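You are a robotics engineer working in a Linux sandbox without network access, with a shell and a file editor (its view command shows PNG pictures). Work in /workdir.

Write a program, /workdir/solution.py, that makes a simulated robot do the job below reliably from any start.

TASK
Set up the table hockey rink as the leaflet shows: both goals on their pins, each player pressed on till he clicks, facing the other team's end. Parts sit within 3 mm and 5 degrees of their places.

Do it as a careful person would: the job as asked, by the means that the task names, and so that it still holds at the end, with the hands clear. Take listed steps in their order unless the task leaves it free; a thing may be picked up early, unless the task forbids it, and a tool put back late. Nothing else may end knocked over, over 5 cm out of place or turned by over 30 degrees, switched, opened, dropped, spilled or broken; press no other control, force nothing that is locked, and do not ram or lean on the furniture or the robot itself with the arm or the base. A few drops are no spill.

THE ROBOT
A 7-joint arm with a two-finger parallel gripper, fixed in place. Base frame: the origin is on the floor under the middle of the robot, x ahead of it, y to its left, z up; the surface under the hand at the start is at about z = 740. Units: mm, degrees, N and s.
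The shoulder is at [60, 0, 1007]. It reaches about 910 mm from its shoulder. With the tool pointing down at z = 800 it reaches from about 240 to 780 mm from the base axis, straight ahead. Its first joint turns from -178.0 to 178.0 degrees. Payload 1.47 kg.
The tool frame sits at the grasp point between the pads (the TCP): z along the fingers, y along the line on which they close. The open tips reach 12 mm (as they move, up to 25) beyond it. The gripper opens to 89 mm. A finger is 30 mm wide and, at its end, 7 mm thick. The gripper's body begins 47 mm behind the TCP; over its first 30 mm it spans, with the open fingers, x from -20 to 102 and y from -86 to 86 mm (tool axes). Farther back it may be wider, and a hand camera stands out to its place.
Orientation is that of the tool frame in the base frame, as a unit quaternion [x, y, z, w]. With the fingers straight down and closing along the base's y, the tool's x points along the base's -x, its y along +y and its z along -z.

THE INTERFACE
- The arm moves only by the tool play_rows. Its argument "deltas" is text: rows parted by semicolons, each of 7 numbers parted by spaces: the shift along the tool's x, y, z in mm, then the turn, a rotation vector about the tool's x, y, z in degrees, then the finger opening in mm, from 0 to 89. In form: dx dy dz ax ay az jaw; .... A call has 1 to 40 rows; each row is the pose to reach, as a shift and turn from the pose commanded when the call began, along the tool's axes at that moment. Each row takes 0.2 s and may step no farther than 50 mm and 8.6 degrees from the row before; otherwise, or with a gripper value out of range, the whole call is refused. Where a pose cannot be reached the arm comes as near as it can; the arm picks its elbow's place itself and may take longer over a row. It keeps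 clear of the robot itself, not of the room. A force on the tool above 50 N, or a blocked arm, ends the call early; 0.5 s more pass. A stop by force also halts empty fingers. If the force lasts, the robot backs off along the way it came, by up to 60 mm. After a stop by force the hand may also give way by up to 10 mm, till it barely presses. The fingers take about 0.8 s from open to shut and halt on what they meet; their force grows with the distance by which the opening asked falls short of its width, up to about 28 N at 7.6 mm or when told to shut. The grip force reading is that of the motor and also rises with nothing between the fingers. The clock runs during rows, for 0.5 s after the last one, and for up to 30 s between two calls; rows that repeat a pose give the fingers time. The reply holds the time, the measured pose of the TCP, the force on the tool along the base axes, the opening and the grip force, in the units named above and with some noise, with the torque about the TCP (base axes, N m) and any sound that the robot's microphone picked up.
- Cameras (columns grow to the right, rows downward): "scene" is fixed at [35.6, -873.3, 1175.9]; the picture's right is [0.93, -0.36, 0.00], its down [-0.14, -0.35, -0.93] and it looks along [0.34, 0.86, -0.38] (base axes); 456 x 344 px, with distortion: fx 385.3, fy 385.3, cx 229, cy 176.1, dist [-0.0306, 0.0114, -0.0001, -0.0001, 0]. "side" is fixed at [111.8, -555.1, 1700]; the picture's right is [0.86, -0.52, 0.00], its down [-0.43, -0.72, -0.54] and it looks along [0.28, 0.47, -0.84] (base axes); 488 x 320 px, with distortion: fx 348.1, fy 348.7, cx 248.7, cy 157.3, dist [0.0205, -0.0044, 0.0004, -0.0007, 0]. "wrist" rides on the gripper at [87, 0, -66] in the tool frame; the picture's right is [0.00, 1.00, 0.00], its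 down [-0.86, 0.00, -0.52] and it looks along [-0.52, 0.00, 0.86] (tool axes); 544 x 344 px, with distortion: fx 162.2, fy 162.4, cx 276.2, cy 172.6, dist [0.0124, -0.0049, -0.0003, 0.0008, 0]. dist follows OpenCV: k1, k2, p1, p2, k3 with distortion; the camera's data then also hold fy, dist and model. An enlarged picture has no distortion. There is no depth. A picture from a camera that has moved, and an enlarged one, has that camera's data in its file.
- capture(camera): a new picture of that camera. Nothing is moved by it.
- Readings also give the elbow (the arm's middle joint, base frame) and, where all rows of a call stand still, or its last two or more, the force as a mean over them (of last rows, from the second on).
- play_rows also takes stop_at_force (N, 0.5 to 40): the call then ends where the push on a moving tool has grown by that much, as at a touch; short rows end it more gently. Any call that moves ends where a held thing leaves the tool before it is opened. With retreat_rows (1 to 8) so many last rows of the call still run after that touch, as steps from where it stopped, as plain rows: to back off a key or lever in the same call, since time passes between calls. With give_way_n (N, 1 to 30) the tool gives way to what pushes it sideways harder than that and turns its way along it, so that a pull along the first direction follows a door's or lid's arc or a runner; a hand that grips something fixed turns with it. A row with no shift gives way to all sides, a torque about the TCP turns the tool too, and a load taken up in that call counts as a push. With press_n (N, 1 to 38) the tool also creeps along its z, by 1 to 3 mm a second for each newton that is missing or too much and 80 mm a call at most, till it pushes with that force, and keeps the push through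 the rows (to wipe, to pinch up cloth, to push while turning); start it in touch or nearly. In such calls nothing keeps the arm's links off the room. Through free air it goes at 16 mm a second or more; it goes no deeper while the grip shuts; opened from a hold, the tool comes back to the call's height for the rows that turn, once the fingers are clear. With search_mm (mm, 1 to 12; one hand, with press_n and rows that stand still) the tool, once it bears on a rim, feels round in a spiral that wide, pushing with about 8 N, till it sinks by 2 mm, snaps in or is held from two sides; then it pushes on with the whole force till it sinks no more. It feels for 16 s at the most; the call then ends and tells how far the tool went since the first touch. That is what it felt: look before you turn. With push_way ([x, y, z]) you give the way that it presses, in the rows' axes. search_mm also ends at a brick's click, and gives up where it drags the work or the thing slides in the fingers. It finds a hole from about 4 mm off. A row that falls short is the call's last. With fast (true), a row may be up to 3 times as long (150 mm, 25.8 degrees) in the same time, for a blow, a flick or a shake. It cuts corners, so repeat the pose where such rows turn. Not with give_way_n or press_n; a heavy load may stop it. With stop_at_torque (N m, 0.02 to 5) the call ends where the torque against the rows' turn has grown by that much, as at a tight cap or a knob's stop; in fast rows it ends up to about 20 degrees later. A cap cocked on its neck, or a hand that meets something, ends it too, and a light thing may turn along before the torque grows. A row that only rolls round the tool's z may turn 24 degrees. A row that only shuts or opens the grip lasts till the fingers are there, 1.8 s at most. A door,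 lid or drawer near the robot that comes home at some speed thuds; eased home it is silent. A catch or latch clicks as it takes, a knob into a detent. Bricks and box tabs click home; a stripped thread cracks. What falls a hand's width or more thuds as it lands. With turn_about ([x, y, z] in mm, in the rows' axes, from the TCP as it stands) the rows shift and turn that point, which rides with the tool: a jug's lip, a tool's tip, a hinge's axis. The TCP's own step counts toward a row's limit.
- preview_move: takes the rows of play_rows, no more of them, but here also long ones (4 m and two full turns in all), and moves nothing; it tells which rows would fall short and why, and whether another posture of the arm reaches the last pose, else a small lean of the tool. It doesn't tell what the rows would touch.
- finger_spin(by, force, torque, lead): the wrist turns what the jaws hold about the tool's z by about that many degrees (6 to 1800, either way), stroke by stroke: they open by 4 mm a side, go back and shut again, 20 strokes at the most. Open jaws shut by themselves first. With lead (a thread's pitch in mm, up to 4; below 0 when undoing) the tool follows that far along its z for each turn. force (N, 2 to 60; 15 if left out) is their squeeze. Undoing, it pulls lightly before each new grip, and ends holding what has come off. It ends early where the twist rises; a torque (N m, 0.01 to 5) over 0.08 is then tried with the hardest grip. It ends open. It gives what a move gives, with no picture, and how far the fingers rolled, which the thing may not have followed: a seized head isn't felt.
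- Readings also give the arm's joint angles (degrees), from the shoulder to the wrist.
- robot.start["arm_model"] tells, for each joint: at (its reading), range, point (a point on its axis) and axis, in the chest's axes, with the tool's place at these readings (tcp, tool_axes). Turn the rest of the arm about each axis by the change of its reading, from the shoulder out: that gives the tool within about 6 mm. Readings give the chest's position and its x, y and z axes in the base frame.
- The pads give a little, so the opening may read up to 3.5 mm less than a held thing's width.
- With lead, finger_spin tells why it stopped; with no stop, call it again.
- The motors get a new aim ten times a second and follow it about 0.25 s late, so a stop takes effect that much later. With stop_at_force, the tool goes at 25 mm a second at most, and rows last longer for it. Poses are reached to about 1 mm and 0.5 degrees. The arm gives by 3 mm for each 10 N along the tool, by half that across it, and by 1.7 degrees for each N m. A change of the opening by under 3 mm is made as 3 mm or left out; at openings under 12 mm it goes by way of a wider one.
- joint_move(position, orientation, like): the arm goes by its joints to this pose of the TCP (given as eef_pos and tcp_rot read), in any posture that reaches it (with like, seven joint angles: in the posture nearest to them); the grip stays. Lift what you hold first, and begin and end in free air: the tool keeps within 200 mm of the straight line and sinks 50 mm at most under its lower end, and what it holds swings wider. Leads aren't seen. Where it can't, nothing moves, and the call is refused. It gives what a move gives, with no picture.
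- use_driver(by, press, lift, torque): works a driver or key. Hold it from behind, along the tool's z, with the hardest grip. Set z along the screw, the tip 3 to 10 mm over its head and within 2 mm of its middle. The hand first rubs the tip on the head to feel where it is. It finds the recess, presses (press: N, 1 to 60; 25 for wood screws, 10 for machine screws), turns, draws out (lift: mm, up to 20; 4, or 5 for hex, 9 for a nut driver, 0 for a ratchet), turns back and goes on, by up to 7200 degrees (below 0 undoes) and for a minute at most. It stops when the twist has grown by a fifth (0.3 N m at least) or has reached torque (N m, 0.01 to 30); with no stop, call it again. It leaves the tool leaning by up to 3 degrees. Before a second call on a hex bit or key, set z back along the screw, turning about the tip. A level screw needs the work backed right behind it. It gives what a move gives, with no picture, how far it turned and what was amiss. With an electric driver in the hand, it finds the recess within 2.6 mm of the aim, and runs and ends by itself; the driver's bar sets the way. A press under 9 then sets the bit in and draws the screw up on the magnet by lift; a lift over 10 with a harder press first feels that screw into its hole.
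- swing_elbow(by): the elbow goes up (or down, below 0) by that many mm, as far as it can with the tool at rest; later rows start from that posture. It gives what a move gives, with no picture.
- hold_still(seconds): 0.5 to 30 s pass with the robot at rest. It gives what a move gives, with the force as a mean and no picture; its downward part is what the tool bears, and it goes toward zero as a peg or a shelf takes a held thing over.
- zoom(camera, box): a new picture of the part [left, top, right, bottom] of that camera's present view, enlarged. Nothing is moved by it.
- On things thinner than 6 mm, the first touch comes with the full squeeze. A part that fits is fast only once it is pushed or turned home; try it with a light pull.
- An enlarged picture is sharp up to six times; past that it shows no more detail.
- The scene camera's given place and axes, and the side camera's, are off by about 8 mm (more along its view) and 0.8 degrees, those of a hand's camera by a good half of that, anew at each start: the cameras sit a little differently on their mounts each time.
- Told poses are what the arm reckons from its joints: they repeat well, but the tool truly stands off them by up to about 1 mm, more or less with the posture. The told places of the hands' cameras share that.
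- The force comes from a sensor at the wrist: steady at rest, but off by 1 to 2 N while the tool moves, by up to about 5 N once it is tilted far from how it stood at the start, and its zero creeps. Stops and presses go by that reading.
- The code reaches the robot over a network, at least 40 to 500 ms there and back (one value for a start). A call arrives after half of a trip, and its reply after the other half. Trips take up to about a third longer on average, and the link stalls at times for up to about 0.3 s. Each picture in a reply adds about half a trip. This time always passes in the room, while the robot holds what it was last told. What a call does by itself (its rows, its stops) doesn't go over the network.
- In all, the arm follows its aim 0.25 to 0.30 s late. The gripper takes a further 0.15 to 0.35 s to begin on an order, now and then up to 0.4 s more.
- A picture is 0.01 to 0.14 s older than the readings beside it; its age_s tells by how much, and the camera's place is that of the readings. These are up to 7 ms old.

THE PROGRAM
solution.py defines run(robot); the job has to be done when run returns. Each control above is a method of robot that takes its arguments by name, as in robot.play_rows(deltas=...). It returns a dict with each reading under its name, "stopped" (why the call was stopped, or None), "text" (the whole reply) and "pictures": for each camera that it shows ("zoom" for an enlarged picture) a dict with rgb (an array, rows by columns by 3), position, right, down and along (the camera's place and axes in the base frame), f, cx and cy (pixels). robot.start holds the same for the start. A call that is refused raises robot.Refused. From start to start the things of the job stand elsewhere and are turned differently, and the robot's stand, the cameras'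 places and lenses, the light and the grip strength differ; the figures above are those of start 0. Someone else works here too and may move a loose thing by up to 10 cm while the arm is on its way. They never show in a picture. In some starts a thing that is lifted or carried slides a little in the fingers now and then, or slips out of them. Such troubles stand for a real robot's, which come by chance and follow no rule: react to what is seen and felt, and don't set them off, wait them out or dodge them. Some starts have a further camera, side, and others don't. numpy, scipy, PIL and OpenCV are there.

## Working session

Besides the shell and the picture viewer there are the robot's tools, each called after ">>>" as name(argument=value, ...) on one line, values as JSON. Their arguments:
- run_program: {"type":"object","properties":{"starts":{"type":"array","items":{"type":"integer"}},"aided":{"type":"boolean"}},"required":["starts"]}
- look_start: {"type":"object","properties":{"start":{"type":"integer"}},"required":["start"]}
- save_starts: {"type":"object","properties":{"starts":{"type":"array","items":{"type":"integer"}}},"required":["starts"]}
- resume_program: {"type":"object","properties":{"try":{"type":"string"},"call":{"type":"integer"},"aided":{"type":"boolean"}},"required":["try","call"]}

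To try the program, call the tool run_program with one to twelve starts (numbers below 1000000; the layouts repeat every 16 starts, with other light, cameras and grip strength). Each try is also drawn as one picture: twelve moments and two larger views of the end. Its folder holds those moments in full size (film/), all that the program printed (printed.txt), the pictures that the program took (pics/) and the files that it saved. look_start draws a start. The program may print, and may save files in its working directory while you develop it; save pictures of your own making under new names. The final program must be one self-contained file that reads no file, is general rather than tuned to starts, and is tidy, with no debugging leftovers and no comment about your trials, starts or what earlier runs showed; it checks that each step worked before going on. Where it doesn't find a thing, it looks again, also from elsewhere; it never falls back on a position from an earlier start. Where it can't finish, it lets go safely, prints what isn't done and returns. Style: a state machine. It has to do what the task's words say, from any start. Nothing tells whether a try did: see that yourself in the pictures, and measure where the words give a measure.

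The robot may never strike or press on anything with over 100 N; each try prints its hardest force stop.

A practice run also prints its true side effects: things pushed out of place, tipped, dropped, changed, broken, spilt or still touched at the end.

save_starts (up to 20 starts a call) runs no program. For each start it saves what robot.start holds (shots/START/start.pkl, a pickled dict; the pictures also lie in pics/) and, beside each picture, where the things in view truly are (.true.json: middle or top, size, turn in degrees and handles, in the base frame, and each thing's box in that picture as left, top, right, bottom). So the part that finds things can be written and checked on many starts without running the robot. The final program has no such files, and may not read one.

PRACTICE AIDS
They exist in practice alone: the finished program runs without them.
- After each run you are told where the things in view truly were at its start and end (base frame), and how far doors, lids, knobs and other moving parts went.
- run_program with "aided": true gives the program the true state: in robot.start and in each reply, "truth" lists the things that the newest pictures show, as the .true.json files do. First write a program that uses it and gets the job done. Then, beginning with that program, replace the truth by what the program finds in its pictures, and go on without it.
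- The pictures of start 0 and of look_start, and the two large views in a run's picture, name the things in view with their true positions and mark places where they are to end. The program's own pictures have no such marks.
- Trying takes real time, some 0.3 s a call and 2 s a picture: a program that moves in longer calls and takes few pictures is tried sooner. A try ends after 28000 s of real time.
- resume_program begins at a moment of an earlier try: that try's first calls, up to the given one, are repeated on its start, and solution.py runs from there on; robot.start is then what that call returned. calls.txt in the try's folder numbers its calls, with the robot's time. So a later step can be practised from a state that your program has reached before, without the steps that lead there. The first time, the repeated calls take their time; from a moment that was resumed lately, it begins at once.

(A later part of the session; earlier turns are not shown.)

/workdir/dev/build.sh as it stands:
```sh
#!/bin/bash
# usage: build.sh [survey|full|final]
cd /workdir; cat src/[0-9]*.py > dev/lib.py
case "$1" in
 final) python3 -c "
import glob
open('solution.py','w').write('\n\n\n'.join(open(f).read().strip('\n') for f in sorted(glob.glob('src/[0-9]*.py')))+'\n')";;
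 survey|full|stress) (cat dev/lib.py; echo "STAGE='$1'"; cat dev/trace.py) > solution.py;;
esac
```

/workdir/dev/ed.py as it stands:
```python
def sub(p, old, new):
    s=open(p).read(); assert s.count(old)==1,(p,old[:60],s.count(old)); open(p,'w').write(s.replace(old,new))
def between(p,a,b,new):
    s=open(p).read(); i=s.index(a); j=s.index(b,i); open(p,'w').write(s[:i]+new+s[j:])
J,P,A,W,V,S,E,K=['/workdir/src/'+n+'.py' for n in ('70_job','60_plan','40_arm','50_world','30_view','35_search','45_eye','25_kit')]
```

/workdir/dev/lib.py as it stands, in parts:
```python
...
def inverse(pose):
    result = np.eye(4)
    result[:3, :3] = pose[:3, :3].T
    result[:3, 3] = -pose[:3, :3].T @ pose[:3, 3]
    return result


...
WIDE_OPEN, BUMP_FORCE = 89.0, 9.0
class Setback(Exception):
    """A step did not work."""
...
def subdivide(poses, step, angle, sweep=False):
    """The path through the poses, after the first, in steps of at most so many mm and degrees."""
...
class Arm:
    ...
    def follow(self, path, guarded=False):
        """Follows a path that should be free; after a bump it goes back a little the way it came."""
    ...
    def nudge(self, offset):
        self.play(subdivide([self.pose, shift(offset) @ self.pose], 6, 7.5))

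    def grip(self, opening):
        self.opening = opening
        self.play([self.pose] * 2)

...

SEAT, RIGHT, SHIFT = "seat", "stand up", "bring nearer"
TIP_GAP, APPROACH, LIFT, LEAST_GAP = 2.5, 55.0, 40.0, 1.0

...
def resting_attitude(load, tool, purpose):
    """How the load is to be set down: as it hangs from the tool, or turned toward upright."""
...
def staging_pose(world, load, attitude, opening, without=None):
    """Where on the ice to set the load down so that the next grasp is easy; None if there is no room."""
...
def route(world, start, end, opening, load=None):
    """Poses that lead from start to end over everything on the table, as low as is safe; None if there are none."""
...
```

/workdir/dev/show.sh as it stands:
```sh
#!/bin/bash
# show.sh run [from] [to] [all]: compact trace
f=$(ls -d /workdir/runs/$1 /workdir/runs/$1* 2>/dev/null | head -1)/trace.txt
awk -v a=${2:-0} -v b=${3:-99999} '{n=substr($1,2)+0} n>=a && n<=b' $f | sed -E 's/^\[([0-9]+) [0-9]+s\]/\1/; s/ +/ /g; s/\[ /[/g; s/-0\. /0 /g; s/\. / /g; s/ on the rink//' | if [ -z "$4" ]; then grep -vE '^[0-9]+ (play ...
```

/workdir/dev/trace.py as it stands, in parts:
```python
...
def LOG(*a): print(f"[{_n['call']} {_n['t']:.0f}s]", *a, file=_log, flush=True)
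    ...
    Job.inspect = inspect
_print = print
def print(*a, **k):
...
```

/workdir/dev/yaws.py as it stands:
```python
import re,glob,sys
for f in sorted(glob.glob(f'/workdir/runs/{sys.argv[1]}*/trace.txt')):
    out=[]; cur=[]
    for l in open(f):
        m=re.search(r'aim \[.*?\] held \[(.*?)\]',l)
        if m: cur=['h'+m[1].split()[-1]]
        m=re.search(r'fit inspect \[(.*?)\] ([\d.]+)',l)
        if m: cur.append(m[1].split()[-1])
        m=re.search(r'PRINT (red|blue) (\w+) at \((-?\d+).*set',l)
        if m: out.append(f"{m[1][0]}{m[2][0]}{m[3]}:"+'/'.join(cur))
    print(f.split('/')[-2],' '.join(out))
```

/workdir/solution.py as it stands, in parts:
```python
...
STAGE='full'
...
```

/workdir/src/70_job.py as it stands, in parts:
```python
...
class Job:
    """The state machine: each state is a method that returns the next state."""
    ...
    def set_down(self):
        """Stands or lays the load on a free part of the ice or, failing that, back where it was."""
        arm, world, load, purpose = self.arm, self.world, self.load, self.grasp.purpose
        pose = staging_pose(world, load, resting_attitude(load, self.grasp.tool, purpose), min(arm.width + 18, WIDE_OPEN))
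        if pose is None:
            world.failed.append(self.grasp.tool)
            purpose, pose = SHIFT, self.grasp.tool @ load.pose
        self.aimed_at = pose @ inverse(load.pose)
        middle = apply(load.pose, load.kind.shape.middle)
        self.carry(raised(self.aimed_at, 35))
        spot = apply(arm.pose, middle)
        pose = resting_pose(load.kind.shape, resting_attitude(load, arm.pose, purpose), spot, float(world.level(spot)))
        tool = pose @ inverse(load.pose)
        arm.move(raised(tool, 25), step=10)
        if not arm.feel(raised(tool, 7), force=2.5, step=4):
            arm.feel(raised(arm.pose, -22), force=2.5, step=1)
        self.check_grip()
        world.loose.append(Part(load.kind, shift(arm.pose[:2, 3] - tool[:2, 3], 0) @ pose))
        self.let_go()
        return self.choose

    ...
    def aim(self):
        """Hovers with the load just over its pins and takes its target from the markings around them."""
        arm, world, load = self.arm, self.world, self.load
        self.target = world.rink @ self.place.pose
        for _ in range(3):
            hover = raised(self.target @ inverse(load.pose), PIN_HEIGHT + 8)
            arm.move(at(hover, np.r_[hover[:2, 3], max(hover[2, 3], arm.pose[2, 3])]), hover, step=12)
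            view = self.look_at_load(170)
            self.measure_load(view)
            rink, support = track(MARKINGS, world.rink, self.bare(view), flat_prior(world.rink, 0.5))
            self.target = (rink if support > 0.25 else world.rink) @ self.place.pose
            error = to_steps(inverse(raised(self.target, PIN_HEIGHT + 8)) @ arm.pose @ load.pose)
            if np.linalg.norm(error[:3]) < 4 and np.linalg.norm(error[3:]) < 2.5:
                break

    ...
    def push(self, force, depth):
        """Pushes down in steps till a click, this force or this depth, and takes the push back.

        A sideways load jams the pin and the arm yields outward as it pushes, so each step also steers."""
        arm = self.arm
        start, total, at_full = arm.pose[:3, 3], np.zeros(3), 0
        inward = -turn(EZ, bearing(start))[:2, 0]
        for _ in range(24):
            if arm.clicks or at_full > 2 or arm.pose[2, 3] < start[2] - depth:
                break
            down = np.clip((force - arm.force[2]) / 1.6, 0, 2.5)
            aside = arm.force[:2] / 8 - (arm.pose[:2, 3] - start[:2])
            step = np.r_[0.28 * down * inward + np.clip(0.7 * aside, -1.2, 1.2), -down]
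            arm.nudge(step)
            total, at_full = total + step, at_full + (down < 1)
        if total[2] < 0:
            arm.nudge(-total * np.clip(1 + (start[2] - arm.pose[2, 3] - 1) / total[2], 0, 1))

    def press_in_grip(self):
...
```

```bash
cd /workdir/dev && python3 yaws.py 017 | tr ' ' '\n' | grep ':' | awk -F/ '{if(NF==2) a=a" "$2; else b=b" "$NF} END{print "in grip:",a; print "head:",b}'; grep -h 'fit inspect' ../runs/017*/trace.txt | sed -E 's/.*inspect \[//; s/\]//' | awk '{d=sqrt($1*$1+$2*$2+$3*$3); if(d>1.8||$7<0.5) print}'
```

```text
in grip:  -0.5 0.1 -0.1 0.2 -0.2 -0.2 0.3 0.1 -1.3 0.2 -0.5 -0.6 0.4 -0.1 0.5 0.2 -0.9 -0.4 -0.5 0.2 -0.4 0. 0.3 0.2 -0.9 0.3
head:  -0.1 -1.6 -0.2 0.1 -0.2 0.9 0.7 1.1 -1.5 0.8 -0.1 -0.2 1.7 0.5 1.4 1.5 -0.9 0.8 0.3 0.3 2.4 0.4 1.2 1.7 1.8 -0.5 0.9 -0.6 0.7 1.9 -1.2 0. 0.4 0.3 0.4 1.3 1.6 -0.1 -0.4 -0.7 -0.1 -0.6 -0.2 0.1 -0.7 -0.5 1.2 0.8 0.5 1. 1.8 0.9 0.7 -1.2 -0.5 -0.5 0.8 -2.3 -0. -0.5 0.4 -0.3 -0.3
 1.8 -0.5 -0.4  0.  -0.1  0.5 0.54
 2.   0.4 -0.9  0.1 -0.2  1.3 0.56
 1.5  0.2 -1.3  0.  -0.7 -0.  0.91
```

```bash
cd /workdir && dev/build.sh full && python3 -c "import solution"; rm -f trace.txt
```

```text
(no output)
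```

>>> run_program(starts=[40,45,46,47,48,49,50,51,52,53,54,55])

```text
start 40: the program ran to its end; ended at 1123 s after 684 calls; force stops 0; side effects: none; picture: runs/018_start40/film.png
truly, at the start (base frame, mm): table hockey rink middle [449.0, 295.0, 767.0], turned -42.0 degrees; hockey goal middle [336.0, 682.0, 762.0], turned 105.0 degrees; hockey goal middle [852.0, 105.0, 762.0], turned 130.0 degrees; red hockey goalie middle [704.0, 286.0, 752.0], turned -2.0 degrees; red hockey skater middle [178.0, 285.0, 754.0], turned -64.0 degrees; red hockey skater middle [192.0, 656.0, 754.0], turned -85.0 degrees; red hockey skater middle [655.0, -33.0, 754.0], turned 154.0 degrees; blue hockey goalie middle [73.0, 483.0, 752.0], turned 42.0 degrees; blue hockey skater middle [786.0, 13.0, 751.0], turned -160.0 degrees; blue hockey skater middle [588.0, -82.0, 751.0], turned 64.0 degrees; blue hockey skater middle [81.0, 585.0, 751.0], turned 96.0 degrees
truly, at the end (base frame, mm): table hockey rink middle [448.0, 295.0, 767.0], turned -42.0 degrees; hockey goal middle [304.0, 427.0, 796.0], turned -42.0 degrees; hockey goal middle [593.0, 164.0, 796.0], turned 138.0 degrees; red hockey goalie middle [334.0, 399.0, 806.0], turned -44.0 degrees; red hockey skater middle [425.0, 385.0, 806.0], turned -42.0 degrees; red hockey skater middle [583.0, 306.0, 806.0], turned -41.0 degrees; red hockey skater middle [418.0, 303.0, 806.0], turned -42.0 degrees; blue hockey goalie middle [562.0, 191.0, 806.0], turned -40.0 degrees; blue hockey skater middle [479.0, 287.0, 806.0], turned -42.0 degrees; blue hockey skater middle [314.0, 285.0, 806.0], turned -42.0 degrees; blue hockey skater middle [472.0, 206.0, 806.0], turned -42.0 degrees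; leaflet middle [728.0, 498.0, 873.0], turned -42.0 degrees
The rink is set up. setbacks 0

start 45: the program ran to its end; ended at 1180 s after 626 calls; force stops 0; side effects: none; picture: runs/018_start45/film.png
truly, at the start (base frame, mm): table hockey rink middle [530.0, 25.0, 767.0], turned -90.0 degrees; hockey goal middle [467.0, 397.0, 762.0], turned -54.0 degrees; hockey goal middle [555.0, -341.0, 762.0], turned -124.0 degrees; red hockey goalie middle [346.0, -208.0, 752.0], turned 151.0 degrees; red hockey skater middle [351.0, 480.0, 754.0], turned 96.0 degrees; red hockey skater middle [322.0, 344.0, 754.0], turned -1.0 degrees; red hockey skater middle [380.0, -427.0, 751.0], turned 167.0 degrees; blue hockey goalie middle [564.0, 504.0, 752.0], turned 58.0 degrees; blue hockey skater middle [458.0, -317.0, 751.0], turned -120.0 degrees; blue hockey skater middle [457.0, -386.0, 751.0], turned -86.0 degrees; blue hockey skater middle [809.0, 224.0, 751.0], turned -91.0 degrees
truly, at the end (base frame, mm): table hockey rink middle [530.0, 25.0, 767.0], turned -90.0 degrees; hockey goal middle [530.0, 221.0, 796.0], turned -90.0 degrees; hockey goal middle [530.0, -170.0, 796.0], turned 90.0 degrees; red hockey goalie middle [530.0, 180.0, 806.0], turned -91.0 degrees; red hockey skater middle [515.0, 53.0, 806.0], turned -90.0 degrees; red hockey skater middle [628.0, -67.0, 806.0], turned -89.0 degrees; red hockey skater middle [580.0, 103.0, 806.0], turned -90.0 degrees; blue hockey goalie middle [530.0, -129.0, 806.0], turned -88.0 degrees; blue hockey skater middle [545.0, -3.0, 806.0], turned -89.0 degrees; blue hockey skater middle [432.0, 117.0, 806.0], turned -90.0 degrees; blue hockey skater middle [480.0, -53.0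, 806.0], turned -90.0 degrees; leaflet middle [872.0, -76.0, 873.0], turned -96.0 degrees
The rink is set up. setbacks 0

start 46: the program ran to its end; ended at 1318 s after 714 calls; force stops 0; side effects: none; picture: runs/018_start46/film.png
truly, at the start (base frame, mm): table hockey rink middle [459.0, 408.0, 767.0], turned -42.0 degrees; hockey goal middle [87.0, 652.0, 762.0], turned 6.0 degrees; hockey goal middle [785.0, 227.0, 762.0], turned -175.0 degrees; red hockey goalie middle [342.0, 226.0, 752.0], turned 14.0 degrees; red hockey skater middle [277.0, 301.0, 754.0], turned -79.0 degrees; red hockey skater middle [183.0, 694.0, 754.0], turned 55.0 degrees; red hockey skater middle [693.0, 135.0, 754.0], turned -57.0 degrees; blue hockey goalie middle [-5.0, 633.0, 752.0], turned -153.0 degrees; blue hockey skater middle [419.0, 140.0, 751.0], turned 101.0 degrees; blue hockey skater middle [615.0, 47.0, 751.0], turned -31.0 degrees; blue hockey skater middle [80.0, 499.0, 751.0], turned 19.0 degrees
truly, at the end (base frame, mm): table hockey rink middle [459.0, 408.0, 767.0], turned -42.0 degrees; hockey goal middle [605.0, 278.0, 796.0], turned 138.0 degrees; hockey goal middle [313.0, 538.0, 796.0], turned -42.0 degrees; red hockey goalie middle [344.0, 510.0, 806.0], turned -42.0 degrees; red hockey skater middle [429.0, 415.0, 806.0], turned -42.0 degrees; red hockey skater middle [434.0, 497.0, 806.0], turned -42.0 degrees; red hockey skater middle [593.0, 420.0, 806.0], turned -41.0 degrees; blue hockey goalie middle [574.0, 305.0, 806.0], turned -41.0 degrees; blue hockey skater middle [325.0, 396.0, 806.0], turned -44.0 degrees; blue hockey skater middle [490.0, 400.0, 806.0], turned -41.0 degrees; blue hockey skater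 middle [484.0, 318.0, 806.0], turned -41.0 degrees; leaflet middle [602.0, 680.0, 873.0], turned -39.0 degrees
The rink is set up. setbacks 0

start 47: the program ran to its end; ended at 1024 s after 619 calls; force stops 0; side effects: none; picture: runs/018_start47/film.png
truly, at the start (base frame, mm): table hockey rink middle [491.0, -20.0, 767.0], turned -90.0 degrees; hockey goal middle [348.0, 334.0, 762.0], turned -43.0 degrees; hockey goal middle [295.0, -361.0, 762.0], turned -162.0 degrees; red hockey goalie middle [339.0, -470.0, 752.0], turned 154.0 degrees; red hockey skater middle [454.0, 321.0, 754.0], turned -81.0 degrees; red hockey skater middle [586.0, 453.0, 754.0], turned -17.0 degrees; red hockey skater middle [593.0, -379.0, 754.0], turned 22.0 degrees; blue hockey goalie middle [549.0, 321.0, 752.0], turned 172.0 degrees; blue hockey skater middle [312.0, -41.0, 751.0], turned 162.0 degrees; blue hockey skater middle [408.0, -359.0, 751.0], turned -105.0 degrees; blue hockey skater middle [314.0, 476.0, 751.0], turned 74.0 degrees; leaflet middle [771.0, 61.0, 873.0], turned -83.0 degrees
truly, at the end (base frame, mm): table hockey rink middle [492.0, -20.0, 767.0], turned -90.0 degrees; hockey goal middle [493.0, 175.0, 796.0], turned -90.0 degrees; hockey goal middle [490.0, -216.0, 796.0], turned 90.0 degrees; red hockey goalie middle [493.0, 134.0, 806.0], turned -91.0 degrees; red hockey skater middle [589.0, -113.0, 806.0], turned -90.0 degrees; red hockey skater middle [542.0, 57.0, 806.0], turned -91.0 degrees; red hockey skater middle [477.0, 8.0, 806.0], turned -90.0 degrees; blue hockey goalie middle [490.0, -175.0, 806.0], turned -91.0 degrees; blue hockey skater middle [394.0, 72.0, 806.0], turned -91.0 degrees;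 blue hockey skater middle [506.0, -48.0, 806.0], turned -91.0 degrees; blue hockey skater middle [441.0, -98.0, 806.0], turned -90.0 degrees; leaflet middle [771.0, 61.0, 873.0], turned -83.0 degrees
The rink is set up. setbacks 0

start 48: the program ran to its end; ended at 1149 s after 594 calls; force stops 0; side effects: none; picture: runs/018_start48/film.png
truly, at the start (base frame, mm): table hockey rink middle [453.0, 49.0, 767.0], turned -94.0 degrees; hockey goal middle [482.0, 432.0, 762.0], turned -12.0 degrees; hockey goal middle [243.0, -283.0, 762.0], turned 25.0 degrees; red hockey goalie middle [237.0, -145.0, 752.0], turned 65.0 degrees; red hockey skater middle [214.0, 176.0, 751.0], turned 79.0 degrees; red hockey skater middle [308.0, 451.0, 754.0], turned 137.0 degrees; red hockey skater middle [503.0, -413.0, 754.0], turned 160.0 degrees; blue hockey goalie middle [258.0, 115.0, 752.0], turned -124.0 degrees; blue hockey skater middle [365.0, -331.0, 751.0], turned 169.0 degrees; blue hockey skater middle [331.0, -393.0, 751.0], turned -77.0 degrees; blue hockey skater middle [340.0, 536.0, 751.0], turned 119.0 degrees; leaflet middle [769.0, 104.0, 873.0], turned -88.0 degrees
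truly, at the end (base frame, mm): table hockey rink middle [453.0, 49.0, 767.0], turned -94.0 degrees; hockey goal middle [468.0, 244.0, 796.0], turned -94.0 degrees; hockey goal middle [439.0, -146.0, 796.0], turned 86.0 degrees; red hockey goalie middle [465.0, 203.0, 806.0], turned -96.0 degrees; red hockey skater middle [509.0, 123.0, 806.0], turned -94.0 degrees; red hockey skater middle [545.0, -50.0, 806.0], turned -94.0 degrees; red hockey skater middle [441.0, 78.0, 806.0], turned -94.0 degrees; blue hockey goalie middle [442.0, -105.0, 806.0], turned -93.0 degrees; blue hockey skater middle [398.0, -25.0, 806.0], turned -94.0 degrees; blue hockey skater middle [362.0, 148.0, 806.0], turned -94.0 degrees; blue hockey skater middle [466.0, 20.0, 806.0], turned -94.0 degrees; leaflet middle [769.0, 104.0, 873.0], turned -88.0 degrees
The rink is set up. setbacks 0

start 49: the program ran to its end; ended at 1142 s after 629 calls; force stops 0; side effects: none; picture: runs/018_start49/film.png
truly, at the start (base frame, mm): table hockey rink middle [572.0, 12.0, 767.0], turned -93.0 degrees; hockey goal middle [702.0, 375.0, 762.0], turned 85.0 degrees; hockey goal middle [667.0, -360.0, 762.0], turned -163.0 degrees; red hockey goalie middle [604.0, -362.0, 752.0], turned 167.0 degrees; red hockey skater middle [376.0, 98.0, 754.0], turned -75.0 degrees; red hockey skater middle [377.0, 258.0, 754.0], turned -101.0 degrees; red hockey skater middle [371.0, -212.0, 754.0], turned -100.0 degrees; blue hockey goalie middle [458.0, 373.0, 752.0], turned -140.0 degrees; blue hockey skater middle [461.0, -377.0, 751.0], turned -41.0 degrees; blue hockey skater middle [360.0, -26.0, 751.0], turned 122.0 degrees; blue hockey skater middle [344.0, 447.0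, 751.0], turned 31.0 degrees
truly, at the end (base frame, mm): table hockey rink middle [572.0, 12.0, 767.0], turned -93.0 degrees; hockey goal middle [583.0, 208.0, 796.0], turned -93.0 degrees; hockey goal middle [562.0, -183.0, 796.0], turned 87.0 degrees; red hockey goalie middle [581.0, 167.0, 806.0], turned -94.0 degrees; red hockey skater middle [627.0, 87.0, 806.0], turned -93.0 degrees; red hockey skater middle [559.0, 41.0, 806.0], turned -93.0 degrees; red hockey skater middle [665.0, -85.0, 806.0], turned -93.0 degrees; blue hockey goalie middle [564.0, -142.0, 806.0], turned -92.0 degrees; blue hockey skater middle [586.0, -16.0, 806.0], turned -93.0 degrees; blue hockey skater middle [479.0, 110.0, 806.0], turned -93.0 degrees; blue hockey skater middle [518.0, -63.0, 806.0], turned -93.0 degrees; leaflet middle [882.0, -32.0, 873.0], turned -89.0 degrees
The rink is set up. setbacks 0

start 50: the program ran to its end; ended at 1124 s after 647 calls; force stops 0; side effects: none; picture: runs/018_start50/film.png
truly, at the start (base frame, mm): table hockey rink middle [536.0, 161.0, 767.0], turned -88.0 degrees; hockey goal middle [610.0, 663.0, 762.0], turned 7.0 degrees; hockey goal middle [726.0, -225.0, 762.0], turned 73.0 degrees; red hockey goalie middle [443.0, -188.0, 752.0], turned 53.0 degrees; red hockey skater middle [395.0, 635.0, 754.0], turned -152.0 degrees; red hockey skater middle [496.0, 637.0, 754.0], turned -44.0 degrees; red hockey skater middle [527.0, -221.0, 754.0], turned 169.0 degrees; blue hockey goalie middle [354.0, 491.0, 752.0], turned -96.0 degrees; blue hockey skater middle [340.0, 81.0, 751.0], turned -164.0 degrees; blue hockey skater middle [318.0, -29.0, 751.0], turned 122.0 degrees; blue hockey skater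 middle [373.0, 557.0, 751.0], turned 59.0 degrees
truly, at the end (base frame, mm): table hockey rink middle [536.0, 161.0, 767.0], turned -88.0 degrees; hockey goal middle [530.0, 357.0, 796.0], turned -88.0 degrees; hockey goal middle [542.0, -34.0, 796.0], turned 92.0 degrees; red hockey goalie middle [531.0, 316.0, 806.0], turned -89.0 degrees; red hockey skater middle [584.0, 241.0, 806.0], turned -88.0 degrees; red hockey skater middle [637.0, 72.0, 806.0], turned -87.0 degrees; red hockey skater middle [520.0, 189.0, 806.0], turned -88.0 degrees; blue hockey goalie middle [541.0, 7.0, 806.0], turned -87.0 degrees; blue hockey skater middle [488.0, 82.0, 806.0], turned -87.0 degrees; blue hockey skater middle [435.0, 250.0, 806.0], turned -88.0 degrees; blue hockey skater middle [552.0, 134.0, 806.0], turned -87.0 degrees; leaflet middle [860.0, 219.0, 873.0], turned -92.0 degrees
The rink is set up. setbacks 0

start 51: the program ran to its end; ended at 1015 s after 611 calls; force stops 1, the hardest at 50 N; side effects: none; picture: runs/018_start51/film.png
truly, at the start (base frame, mm): table hockey rink middle [446.0, -114.0, 767.0], turned -90.0 degrees; hockey goal middle [486.0, 331.0, 762.0], turned 41.0 degrees; hockey goal middle [602.0, -501.0, 762.0], turned -166.0 degrees; red hockey goalie middle [432.0, -489.0, 752.0], turned 177.0 degrees; red hockey skater middle [587.0, 246.0, 754.0], turned -107.0 degrees; red hockey skater middle [256.0, 168.0, 754.0], turned 11.0 degrees; red hockey skater middle [228.0, -515.0, 754.0], turned -47.0 degrees; blue hockey goalie middle [242.0, 13.0, 752.0], turned -4.0 degrees; blue hockey skater middle [334.0, -513.0, 751.0], turned -103.0 degrees; blue hockey skater middle [267.0, -400.0,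 751.0], turned -77.0 degrees; blue hockey skater middle [405.0, 246.0, 751.0], turned -26.0 degrees; leaflet middle [754.0, -237.0, 873.0], turned -91.0 degrees
truly, at the end (base frame, mm): table hockey rink middle [446.0, -114.0, 767.0], turned -90.0 degrees; hockey goal middle [446.0, -309.0, 796.0], turned 90.0 degrees; hockey goal middle [446.0, 82.0, 796.0], turned -90.0 degrees; red hockey goalie middle [446.0, 41.0, 806.0], turned -90.0 degrees; red hockey skater middle [544.0, -206.0, 806.0], turned -90.0 degrees; red hockey skater middle [496.0, -36.0, 806.0], turned -89.0 degrees; red hockey skater middle [431.0, -86.0, 806.0], turned -89.0 degrees; blue hockey goalie middle [446.0, -268.0, 806.0], turned -90.0 degrees; blue hockey skater middle [396.0, -191.0, 806.0], turned -90.0 degrees; blue hockey skater middle [461.0, -141.0, 806.0], turned -90.0 degrees; blue hockey skater middle [348.0, -21.0, 806.0], turned -89.0 degrees; leaflet middle [754.0, -237.0, 873.0], turned -91.0 degrees
The rink is set up. setbacks 0

start 52: the program ran to its end; ended at 1008 s after 589 calls; force stops 1, the hardest at 50 N; side effects: none; picture: runs/018_start52/film.png
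truly, at the start (base frame, mm): table hockey rink middle [490.0, -44.0, 767.0], turned -89.0 degrees; hockey goal middle [473.0, 294.0, 762.0], turned -79.0 degrees; hockey goal middle [655.0, -447.0, 762.0], turned 81.0 degrees; red hockey goalie middle [306.0, -228.0, 752.0], turned -96.0 degrees; red hockey skater middle [287.0, 139.0, 754.0], turned -20.0 degrees; red hockey skater middle [285.0, 310.0, 754.0], turned -70.0 degrees; red hockey skater middle [379.0, -386.0, 754.0], turned -82.0 degrees; blue hockey goalie middle [405.0, 441.0, 752.0], turned -6.0 degrees; blue hockey skater middle [303.0, -311.0, 751.0], turned 108.0 degrees; blue hockey skater middle [504.0, -437.0, 751.0], turned 39.0 degrees; blue hockey skater middle [330.0, 416.0, 751.0], turned -105.0 degrees; leaflet middle [805.0, -79.0, 873.0], turned -93.0 degrees
truly, at the end (base frame, mm): table hockey rink middle [490.0, -44.0, 767.0], turned -89.0 degrees; hockey goal middle [486.0, 151.0, 796.0], turned -89.0 degrees; hockey goal middle [495.0, -240.0, 796.0], turned 91.0 degrees; red hockey goalie middle [487.0, 110.0, 806.0], turned -89.0 degrees; red hockey skater middle [590.0, -134.0, 806.0], turned -88.0 degrees; red hockey skater middle [539.0, 35.0, 806.0], turned -88.0 degrees; red hockey skater middle [475.0, -17.0, 806.0], turned -89.0 degrees; blue hockey goalie middle [493.0, -199.0, 806.0], turned -87.0 degrees; blue hockey skater middle [506.0, -72.0, 806.0], turned -88.0 degrees; blue hockey skater middle [390.0, 45.0, 806.0], turned -88.0 degrees; blue hockey skater middle [442.0, -123.0, 806.0], turned -88.0 degrees; leaflet middle [805.0, -79.0, 873.0], turned -93.0 degrees
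The rink is set up. setbacks 0

start 53: the program ran to its end; ended at 1495 s after 684 calls; force stops 0; side effects: none; picture: runs/018_start53/film.png
truly, at the start (base frame, mm): table hockey rink middle [503.0, 94.0, 767.0], turned -92.0 degrees; hockey goal middle [615.0, 478.0, 762.0], turned -49.0 degrees; hockey goal middle [495.0, -296.0, 762.0], turned -89.0 degrees; red hockey goalie middle [349.0, -377.0, 752.0], turned 96.0 degrees; red hockey skater middle [384.0, 572.0, 754.0], turned 125.0 degrees; red hockey skater middle [459.0, 465.0, 754.0], turned -21.0 degrees; red hockey skater middle [608.0, -271.0, 754.0], turned 108.0 degrees; blue hockey goalie middle [317.0, 378.0, 752.0], turned 166.0 degrees; blue hockey skater middle [315.0, -282.0, 751.0], turned -25.0 degrees; blue hockey skater middle [410.0, -241.0, 751.0], turned -97.0 degrees; blue hockey skater middle [307.0, 265.0, 751.0], turned -36.0 degrees
truly, at the end (base frame, mm): table hockey rink middle [503.0, 94.0, 767.0], turned -92.0 degrees; hockey goal middle [496.0, -102.0, 796.0], turned 88.0 degrees; hockey goal middle [510.0, 289.0, 796.0], turned -92.0 degrees; red hockey goalie middle [508.0, 248.0, 806.0], turned -94.0 degrees; red hockey skater middle [556.0, 170.0, 806.0], turned -92.0 degrees; red hockey skater middle [598.0, -2.0, 806.0], turned -92.0 degrees; red hockey skater middle [489.0, 122.0, 806.0], turned -92.0 degrees; blue hockey goalie middle [497.0, -61.0, 806.0], turned -92.0 degrees; blue hockey skater middle [517.0, 65.0, 806.0], turned -91.0 degrees; blue hockey skater middle [450.0, 18.0, 806.0], turned -91.0 degrees; blue hockey skater middle [408.0, 189.0, 806.0], turned -92.0 degrees; leaflet middle [795.0, 125.0, 873.0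], turned -89.0 degrees
The rink is set up. setbacks 0

start 54: the program ran to its end; ended at 1117 s after 651 calls; force stops 0; side effects: none; picture: runs/018_start54/film.png
truly, at the start (base frame, mm): table hockey rink middle [392.0, 357.0, 767.0], turned -45.0 degrees; hockey goal middle [329.0, 771.0, 762.0], turned -48.0 degrees; hockey goal middle [737.0, 164.0, 762.0], turned 109.0 degrees; red hockey goalie middle [570.0, 17.0, 752.0], turned 6.0 degrees; red hockey skater middle [90.0, 586.0, 754.0], turned -165.0 degrees; red hockey skater middle [143.0, 682.0, 754.0], turned 6.0 degrees; red hockey skater middle [654.0, 104.0, 754.0], turned 66.0 degrees; blue hockey goalie middle [162.0, 332.0, 752.0], turned -128.0 degrees; blue hockey skater middle [466.0, 19.0, 751.0], turned -34.0 degrees; blue hockey skater middle [621.0, 33.0, 751.0], turned 134.0 degrees; blue hockey skater middle [-2.0, 490.0, 751.0], turned 131.0 degrees
truly, at the end (base frame, mm): table hockey rink middle [392.0, 357.0, 767.0], turned -45.0 degrees; hockey goal middle [254.0, 495.0, 796.0], turned -45.0 degrees; hockey goal middle [531.0, 219.0, 796.0], turned 135.0 degrees; red hockey goalie middle [283.0, 466.0, 806.0], turned -47.0 degrees; red hockey skater middle [373.0, 448.0, 806.0], turned -45.0 degrees; red hockey skater middle [527.0, 361.0, 806.0], turned -45.0 degrees; red hockey skater middle [362.0, 366.0, 806.0], turned -45.0 degrees; blue hockey goalie middle [502.0, 248.0, 806.0], turned -45.0 degrees; blue hockey skater middle [258.0, 353.0, 806.0], turned -45.0 degrees; blue hockey skater middle [423.0, 348.0, 806.0], turned -44.0 degrees; blue hockey skater middle [412.0, 266.0, 806.0], turned -44.0 degrees; leaflet middle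 [639.0, 595.0, 873.0], turned -47.0 degrees
The rink is set up. setbacks 0

start 55: the program ran to its end; ended at 1393 s after 698 calls; force stops 0; side effects: none; picture: runs/018_start55/film.png
truly, at the start (base frame, mm): table hockey rink middle [397.0, 401.0, 767.0], turned -47.0 degrees; hockey goal middle [54.0, 572.0, 762.0], turned -96.0 degrees; hockey goal middle [692.0, 183.0, 762.0], turned -52.0 degrees; red hockey goalie middle [424.0, 88.0, 752.0], turned 162.0 degrees; red hockey skater middle [-23.0, 644.0, 754.0], turned 96.0 degrees; red hockey skater middle [-61.0, 561.0, 754.0], turned 134.0 degrees; red hockey skater middle [505.0, -12.0, 754.0], turned -17.0 degrees; blue hockey goalie middle [194.0, 675.0, 752.0], turned -70.0 degrees; blue hockey skater middle [606.0, -68.0, 751.0], turned -131.0 degrees; blue hockey skater middle [602.0, 42.0, 751.0], turned 157.0 degrees; blue hockey skater middle [151.0, 631.0, 751.0], turned -48.0 degrees
truly, at the end (base frame, mm): table hockey rink middle [397.0, 401.0, 767.0], turned -47.0 degrees; hockey goal middle [263.0, 544.0, 796.0], turned -47.0 degrees; hockey goal middle [531.0, 259.0, 796.0], turned 133.0 degrees; red hockey goalie middle [291.0, 514.0, 806.0], turned -48.0 degrees; red hockey skater middle [380.0, 492.0, 806.0], turned -47.0 degrees; red hockey skater middle [532.0, 401.0, 806.0], turned -46.0 degrees; red hockey skater middle [367.0, 411.0, 806.0], turned -47.0 degrees; blue hockey goalie middle [502.0, 289.0, 806.0], turned -47.0 degrees; blue hockey skater middle [427.0, 391.0, 806.0], turned -46.0 degrees; blue hockey skater middle [262.0, 401.0, 806.0], turned -47.0 degrees; blue hockey skater middle [413.0, 310.0, 806.0], turned -45.0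 degrees; leaflet middle [627.0, 615.0, 873.0], turned -42.0 degrees
The rink is set up. setbacks 0
```

```bash
cd /workdir; grep -E 'STOP|SETBACK|look_again False|leave_stuck' runs/018*/trace.txt | sed 's/runs.018_//; s/.trace.txt//' | cut -c1-220; for f in runs/018*/trace.txt; do echo -n "$(basename $(dirname $f)) "; grep -E '== take|PRINT.*set$|== press_on_head|heard: snap' $f | sed -E 's/.*PRINT.*/|/; s/.*rink (seat|stand up|bring nearer).*/\1/; s/stand up/U/; s/bring nearer/N/; s/seat/s/; s/.*press_on_head.*/h/; s/.*snap.*/!/' | tr -d '\n'; echo; done
```

```text
start51:[346 576s]     play_ [497.3 -29.3 861.8] w 0.0 F [-1.1 -0.6  1.8] q [65, 6, -69, 133, 8, 44, 80] STOP stopped in row 2: the force on the tool passed its limit at 50 N (the readings are from after the stop); the c
start52:[110 190s] look_again False [0. 0. 0. 0. 0. 0.]
start52:[439 754s]     play_ [ 316.7 -303.7  770. ] w 21.6 F [-0.5  1.1  1. ] q [-39, 12, -7, 140, -14, 34, -52] STOP stopped in row 2: the force on the tool passed its limit at 50 N (the readings are from after the stop
start53:[43 100s] look_again False [0. 0. 0. 0. 0. 0.]
018_start40 Ns|Ns|NUsh!|Ush!|Ush!|Ush!|Ush!|Ush!|Ush!|Ush!|
018_start45 s|s|NUsh!|NUsh!|Ush!|Ush!|Ush!|Ush!|Us!|Us!|
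018_start46 Ns|s|Ussh!|Ush!|Ush!|Ush!|Us!|Ussh!|Ush!|Us!|
018_start47 s|s|Ush!|Ush!|Ush!|Us!|Ush!|NUsh!|Ush!|Ush!|
018_start48 s|s|Ush!|Ush!|Ush!|Ush!|Ush!|Us!|Ush!|Ush!|
018_start49 s|Ns|Ussh!|Ush!|Us!|Ush!|Ush!|Us!|Ush!|Us!|
018_start50 s|Ns|Us!|Ussh!|Us!|NUsh!|Ush!|Ush!|Us!|Ush!|
018_start51 Ns|s|Us!|Ush!|Ush!|Ush!|Ush!|Ush!|Ush!|Ush!|
018_start52 s|Ns|NUsh!|Ush!|Ush!|Us!|Us!|Us!|Us!|Ush!|
018_start53 Ns|s|Ush!|Ush!|Us!|Ush!|UUNUs!|Ush!|Ush!|Ush!|
018_start54 s|Ns|Us!|NUsh!|Ush!|Ush!|Ush!|Ush!|Ush!|Ush!|
018_start55 s|s|Ush!|NUsssh!|Ush!|Us!|Ush!|Ush!|Ush!|Ush!|
```

```bash
cd /workdir && dev/show.sh 018_start51 330 352 all | cut -c1-150; echo; dev/show.sh 018_start52 432 447 all | cut -c1-150
```

```text
330 play_ [496.1 -29.9 830.5] w 24.4 F [-3.7 -0.8 18.8] q [60, 14, -64, 134, 19, 40, 73] 
331 play_ [496.1 -29.9 830.5] w 24.4 F [-3.6 -0.8 18.8] q [60, 14, -64, 134, 19, 40, 73] 
332 play_ [496.1 -30 830.5] w 24.4 F [-3.7 0.3 20.9] q [59, 14, -63, 134, 19, 40, 73] 
333 play_ [496.1 -30.1 830.4] w 24.4 F [-3.5 0.3 20.8] q [59, 14, -63, 134, 19, 40, 73] 
334 play_ [496.3 -29.9 830.9] w 24.4 F [-0.3 -0.4 1.2] q [59, 14, -63, 134, 18, 41, 73] 
335 play_ [496.4 -29.9 830.9] w 42.0 F [-0.2 -0.4 0.4] q [59, 14, -63, 134, 18, 41, 73] 
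336 play_ [497.1 -29.5 875.8] w 42.0 F [-0.2 -0.4 0.3] q [67, 3, -71, 132, 4, 47, 84] 
336 == inspect
337 fit inspect [-0.3 0 1 0 -0.1 0 ] 0.91
337 == press_on_head
338 play_ [495.8 -30.1 881.3] w 0.0 F [-0.3 -0.3 0.2] q [68, 1, -72, 132, 1, 48, 85] 
339 play_ [495.8 -30.1 881.3] w 0.0 F [-0.2 -0.2 0.2] q [68, 1, -72, 132, 1, 48, 85] 
340 play_ [496 -28.3 870.5] w 0.0 F [-0.2 -0.5 0.4] q [66, 4, -71, 132, 6, 46, 82] 
341 play_ [496.3 -28.7 863.1] w 0.0 F [-0.4 -0.4 0.3] q [65, 7, -69, 133, 9, 45, 80] TOUCH 
342 play_ [496.3 -28.8 862.8] w 0.0 F [-1.1 0.2 4.4] q [65, 6, -69, 133, 9, 45, 80] 
343 play_ [496.6 -28.7 862.5] w 0.0 F [-2.5 0.1 11.1] q [65, 7, -69, 133, 9, 45, 80] 
344 play_ [497.1 -28.8 862.3] w 0.0 F [-2.2 0.2 15.6] q [65, 7, -69, 133, 9, 45, 80] 
345 play_ [497.3 -29 861.7] w 0.0 F [-1.4 -0.2 18.9] q [65, 7, -69, 133, 9, 44, 80] 
346 play_ [497.3 -29.3 861.8] w 0.0 F [-1.1 -0.6 1.8] q [65, 6, -69, 133, 8, 44, 80] STOP stopped in row 2: the force on the tool passed its limit at 
347 play_ [502.9 -30 873 ] w 0.0 F [-0.7 -0.4 0.2] q [65, 6, -70, 131, 7, 46, 81] 
348 play_ [503.2 -29.9 893.2] w 0.0 F [-0.4 -0.5 0.3] q [67, 0, -70, 130, 0, 49, 86] 
349 play_ [503.3 -29.9 893.3] w 42.4 F [-0.3 -0.6 0.2] q [67, 0, -70, 130, 0, 49, 86] 
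349 == inspect
350 fit inspect [-0.2 0 0.1 0 0 0.3] 0.91
350 PRINT red skater at (-85, 50): set
350 == choose
350 == approach red skater at (-35, -15) stand up tw-64 lean20 op40 c0.0
351 play_ [199.3 -536 823.2] w 39.6 F [-0.4 -0.5 0 ] q [-42, 48, -54, 91, 52, 81, 27] 
352 swing [199.2 -536.7 822.7] w 39.6 F [-0.5 -0.3 0.3] q [-64, 36, -22, 93, 31, 69, 38] ['out of reach, approached as far as the arm can: row 1']

432 fit inspect [0 0.2 0.5 -0.1 0.3 -0.1] 0.81
432 PRINT red skater at (-35, -15): set
432 == choose
432 == approach blue skater at (85, -50) stand up tw68 lean10 op40 c0.7
433 play_ [473.9 -13.5 874.5] w 40.0 F [-0.6 0.8 -0.4] q [-18, -3, 16, 136, 2, 47, -94] 
434 play_ [324.5 -301.8 825.1] w 40.0 F [-0.6 0.4 -0.6] q [-39, 4, -6, 138, -13, 44, -53] 
435 look_again True [0.3 0.2 0 0.3 0.1 0 ]
436 scan 3 loose []
436 == take blue skater at (85, -50) stand up tw68 lean10 op40 c0.7
437 play_ [324.2 -301.9 823.1] w 40.0 F [-0.6 0.6 -0.2] q [-39, 4, -6, 138, -13, 43, -53] 
438 play_ [315.8 -304 769 ] w 40.0 F [-0.5 0.2 -0.1] q [-40, 12, -7, 140, -14, 34, -52] 
439 play_ [316.7 -303.7 770 ] w 21.6 F [-0.5 1.1 1 ] q [-39, 12, -7, 140, -14, 34, -52] STOP stopped in row 2: the force on the tool passed its limit 
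440 play_ [316.6 -303.7 774.6] w 21.6 F [-0.6 0.8 -0.1] q [-39, 11, -7, 140, -14, 35, -52] 
440 trial lift 0.1
441 play_ [316.5 -303.9 809.6] w 21.6 F [-0.6 0.7 -0.3] q [-39, 5, -7, 139, -13, 41, -54] 
442 load 0.52 [-1.7 4.1 1.2 2.8 -0.9 8.2] w 21.6
442 == set_down
443 play_ [578.2 119.4 857 ] w 21.6 F [-0.5 0.9 -0.7] q [-111, -76, 122, 73, -11, 93, 107] 
444 swing [578.4 119.6 857.2] w 21.6 F [-0.4 0.8 -0.1] q [-133, -60, 162, 70, -44, 105, 125] ['out of reach, approached as far as the arm can: row 1']
445 fit fit_rink [0.1 1.1 0 0 0 0.2] 0.41
446 load 0.45 [0.6 -0.2 1 1.7 -0.1 0.3] w 21.6
447 play_ [577.7 120.9 847.1] w 21.6 F [-0.5 0.9 -0.5] q [-131, -63, 159, 70, -41, 104, 124] 
```

```bash
cd /workdir && grep -n 'red skater.*set$' runs/018_start53/trace.txt; dev/show.sh 018_start53 335 470 | grep -vE 'scan|fit_rink|choose' | cut -c1-170; echo; grep 'fit inspect' runs/018_start55/trace.txt | sed -n 3,10p
```

```text
385:[298 657s] PRINT red skater at (-35, -15) on the rink: set
488:[377 817s] PRINT red skater at (85, 98) on the rink: set
629:[485 1062s] PRINT red skater at (-85, 50) on the rink: set
335 load 0.62 [0 0 0.4 -0.1 0.3 -0.1] w 25.0
335 fit aim [0.5 0.6 0 0 0 -0.3] 0.61
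335 aim [1 0.2 0 0 0 -0.3] held [-0.6 -0.4 22.7 -0.1 0 0.4]
337 play_ [599.3 0.5 844.4] w 25.0 F [-0.1 0.4 -0.2] q [10, 22, -10, 109, 4, 50, 90] TOUCH 
340 load 0.65 [0.2 -0.1 -0.4 -0.1 -0.3 -0.1] w 25.0
340 fit aim [0.2 0.5 0 0 0 -0.3] 0.64
340 aim [0.6 0.1 0 0 0 -0.3] held [-0.6 -0.2 23.2 -0.2 0.3 0.3]
342 play_ [599.2 0.3 844.5] w 25.0 F [0.1 0.3 0.1] q [10, 22, -10, 109, 4, 50, 90] TOUCH 
345 load 0.64 [-0.2 0.1 0.1 0 0 -0.1] w 25.0
345 fit aim [0 0.3 0 0 0 -0.2] 0.63
345 aim [0.4 0 0 0 0 -0.2] held [-0.1 0.3 23.3 0.4 -0.1 -0.1]
347 play_ [598.4 2.1 831.9] w 25.0 F [0.1 0.5 -0.1] q [10, 24, -10, 110, 5, 49, 90] TOUCH 
347 == press_in_grip
358 == inspect
359 fit inspect [-1.3 -0.1 0.5 0.2 -0.2 0.1] 0.81
359 == press_on_head
363 play_ [599 3.7 863.1] w 0.0 F [-0.6 0.2 0.8] q [10, 20, -10, 109, 4, 51, 90] TOUCH 
376 == inspect
377 fit inspect [-1.2 -0.3 -0.3 0.2 0 0 ] 0.85
377 PRINT red skater at (85, 98): set
377 == approach red skater at (-85, 50) stand up tw-39 lean10 op40 c2.5
379 look_again True [-0.5 0.6 -1 0.3 -0.4 -1.8]
380 == take red skater at (-85, 50) stand up tw-39 lean10 op40 c2.5
384 trial lift -0.0
386 load 0.52 [0.5 -3.6 0.7 -2.9 -0.5 -14 ] w 23.8
386 == set_down
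388 LOCATE
392 load 0.54 [-0.3 -0.3 -0.3 -0.9 0.1 -0.1] w 23.8
395 play_ [402 572.7 770.6] w 23.8 F [-0.4 0.6 0.3] q [48, 62, 18, 55, -10, 72, 42] TOUCH 
397 == approach red skater at (-85, 50) stand up tw-39 lean10 op40 c2.5
399 look_again True [0.4 -0.3 0.1 -0.5 -0.5 0.8]
400 == take red skater at (-85, 50) stand up tw-39 lean10 op40 c2.5
404 trial lift 0.1
406 load 0.52 [0.5 -3.5 0.6 -2.8 -0.6 -14.2] w 23.8
406 == set_down
408 LOCATE
414 load 0.52 [0.1 -0.6 -0.4 -0.7 0 0.1] w 23.8
417 play_ [403.5 573 770 ] w 23.8 F [0 0.9 0 ] q [49, 64, 18, 52, -10, 74, 42] TOUCH 
419 == approach red skater at (-85, 50) bring nearer tw-25 lean0 op36 c8.0
421 look_again True [-0.2 -0.1 -0.7 -0.7 0.1 1.1]
422 == take red skater at (-85, 50) bring nearer tw-25 lean0 op36 c8.0
426 trial lift 0.2
428 load 0.65 [0.4 0 0.2 0.2 0 -3.8] w 23.0
428 == set_down
431 load 0.64 [-0.5 -0.3 0.1 0 -0.1 -0.1] w 23.0
434 play_ [469.2 197.7 802.6] w 23.0 F [0 0.3 0.4] q [16, 13, 10, 132, -3, 36, 14] TOUCH 
436 == approach red skater at (-85, 50) stand up tw-8 lean20 op40 c0.0
439 look_again True [-0.4 -1.1 -0.8 0.3 0.2 -1.2]
440 == take red skater at (-85, 50) stand up tw-8 lean20 op40 c0.0
444 trial lift -0.1
446 load 0.34 [-0.5 -1.8 -0.1 -5 0.1 -13.1] w 22.2
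446 == set_down
449 load 0.43 [0.3 -2.5 0 -5.4 1.6 3.1] w 22.2
452 play_ [428 84.8 824.3] w 22.2 F [-0.2 -0.3 -0.9] q [7, 16, -27, 145, 80, 79, -146] TOUCH 
454 == approach red skater at (-85, 50) seat tw155 lean0 op42 c0.0
456 look_again True [0.6 -0.5 0 0.2 0 -8.5]
459 look_again True [0 0.2 0 0 0 -0.1]
460 == take red skater at (-85, 50) seat tw146 lean0 op42 c0.0
464 trial lift -0.2
466 load 0.74 [0.7 0.8 0.1 0.8 -0.3 0.4] w 25.0
466 == carry_to_pins
470 load 0.66 [0.7 -0.1 0 0.1 0 -0.3] w 25.0
470 == seat

[151 301s] fit inspect [-0.5  0.3  0.8  0.1 -0.4 -1.4] 0.76
[166 327s] fit inspect [-0.   0.1  0.4  0.1 -0.4 -1.1] 0.79
[237 477s] fit inspect [ 1.7 -0.2 -0.2  0.  -0.1  3.2] 0.6
[267 530s] fit inspect [-0.8 -0.4  0.3  0.1 -0.4  3.3] 0.77
[298 580s] fit inspect [-0.5 -0.1  0.3  0.2 -0.4  0.4] 0.78
[315 609s] fit inspect [-0.  -0.1 -0.2  0.2 -0.3  0.3] 0.8
[374 749s] fit inspect [-0.3  0.1  0.5 -0.  -0.3 -0.7] 0.88
[391 779s] fit inspect [-0.4 -0.1  0.  -0.  -0.1 -0.3] 0.9
```

```bash
cd /workdir && for f in runs/01[78]*/trace.txt; do grep 'calib \[' $f | tail -1 | sed -E 's/.*calib \[ *//; s/\].*//' | awk '{printf "%.1f ", $3-34.3}'; done; echo; grep 'calib \[' runs/018_start52/trace.txt | tail -1; for f in runs/01[78]*/trace.txt; do awk '/== seat/{n=0} /\] aim \[/{n++} /== press_in_grip/{printf "%d", n} END{printf " "}' $f; done; echo; grep -A6 '== take' runs/01[78]*/trace.txt | grep -E 'play_' | sed -E 's/.*start([0-9]+).trace.txt-\[([0-9]+) .*w ([0-9.]+) F \[ *([^]]*)\].*/\1 \2 \3 \4/' | awk '$6>2.5||$6<-2.5{print}' | head -30; grep -E '^\[(346|439) ' runs/018_start5[12]/trace.txt | grep STOP | cut -c150-600
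```

```text
740.5 740.5 738.9 740.2 740.3 740.0 740.7 740.4 740.5 741.2 740.2 740.6 740.5 740.6 740.1 740.3 740.3 740.4 740.9 740.6 739.6 741.0 740.4 740.4 
[14 23s] calib [489.8 -44.9 773.9   0.    0.  -88.7] [-2.5 -1.9 -0.9 -0.3  0.2 -0.3]
1111111111 1111111111 1111111111 1113111111 1132111111 11311111111 1311111111 111 1111111111 11111111111 11111111111 1112111111 1111111111 1111211111 111111411111 1111111111 1111111111 11111111111 11111111111 1111111111 1111111111 1111141111 1111111111 131111111111 
33 320 21.6 -0.2  0.5  3.5
36 252 21.7 -1.1 -1.9  5.1
38 431 21.7 0.4 1.1 3. 
50 71 67.8 2.5 -1.7 -3.7
50 72 67.8 2.5 -1.6 -3.6
50 73 67.8 2.6 -1.7 -3.5
50 74 38.1 2.4 -1.6 -3.6
50 75 38.1 2.5 -1.8 -3.8
e force on the tool passed its limit at 50 N (the readings are from after the stop); the commanded pose is now the measured one ['heard: snap']
ow 2: the force on the tool passed its limit at 50 N (the readings are from after the stop); the commanded pose is now the measured one 
```

```bash
cd /workdir/dev && python3 - <<'EOF'
from ed import *
sub(P,"TIP_GAP, APPROACH, LIFT, LEAST_GAP = 2.5,","TIP_GAP, APPROACH, LIFT, LEAST_GAP = 3.2,")
between(J,"        arm, world, load, purpose = self.arm","        self.aimed_at = pose @ inverse(load.pose)",'''        arm, world, load = self.arm, self.world, self.load
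        for purpose in (self.grasp.purpose, SHIFT):
            pose = staging_pose(world, load, resting_attitude(load, self.grasp.tool, purpose), min(arm.width + 18, WIDE_OPEN))
            if pose is not None:
                break
            world.failed.append(self.grasp.tool)
        else:
            pose = self.grasp.tool @ load.pose
''')
sub(J,'''            arm.nudge(step)
            total, at_full = total + step, at_full + (down < 1)
''','''            arm.nudge(step)
            if arm.stopped:
                return
            total, at_full = total + step, at_full + (down < 1)
''')
T='/workdir/dev/trace.py'
sub(T,"_print = print","""if STAGE == 'drop':
    _travel, _st = Job.travel, {'n': 0, 'drops': 0, 'rng': None}
    def travel(j, pose):
        if _st['rng'] is None: _st['rng'] = np.random.default_rng(int(j.robot.start['pictures']['wrist']['rgb'].sum()))
        rng = _st['rng']
        if j.load and np.linalg.norm(pose[:3, 3] - j.arm.pose[:3, 3]) > 80:
            _st['n'] += 1
            if _st['drops'] < 4 and rng.random() < (0.5 if j.load.kind.is_goal and _st['drops'] < 1 else 0.2):
                way = route(j.world, j.arm.pose, pose, j.arm.width, j.load)
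                if way is not None:
                    _st['drops'] += 1
                    path = subdivide([j.arm.pose, *way], 30, 7.5, sweep=True)
                    j.arm.follow(path[:max(1, int(rng.uniform(0.1, 1) * len(path)))])
                    LOG('FORCED drop', j.load.kind.name, j.arm.pose[:3, 3])
                    j.arm.grip(min(j.arm.width + 25, 89)); j.arm.grip(0)
                    raise Setback('the part has slipped out')
        return _travel(j, pose)
    Job.travel = travel
_print = print""")
EOF
sed -i 's/survey|full|stress) (cat/survey|full|stress|drop) (cat/' build.sh; ./build.sh drop; cd ..; python3 -c "import solution"; rm -f trace.txt; sed -n '/def set_down/,/def carry_to_pins/p' src/70_job.py
```

```text
    def set_down(self):
        """Stands or lays the load on a free part of the ice or, failing that, back where it was."""
        arm, world, load = self.arm, self.world, self.load
        for purpose in (self.grasp.purpose, SHIFT):
            pose = staging_pose(world, load, resting_attitude(load, self.grasp.tool, purpose), min(arm.width + 18, WIDE_OPEN))
            if pose is not None:
                break
            world.failed.append(self.grasp.tool)
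        else:
            pose = self.grasp.tool @ load.pose
        self.aimed_at = pose @ inverse(load.pose)
        middle = apply(load.pose, load.kind.shape.middle)
        self.carry(raised(self.aimed_at, 35))
        spot = apply(arm.pose, middle)
        pose = resting_pose(load.kind.shape, resting_attitude(load, arm.pose, purpose), spot, float(world.level(spot)))
        tool = pose @ inverse(load.pose)
        arm.move(raised(tool, 25), step=10)
        if not arm.feel(raised(tool, 7), force=2.5, step=4):
            arm.feel(raised(arm.pose, -22), force=2.5, step=1)
        self.check_grip()
        world.loose.append(Part(load.kind, shift(arm.pose[:2, 3] - tool[:2, 3], 0) @ pose))
        self.let_go()
        return self.choose

    def carry_to_pins(self):
```

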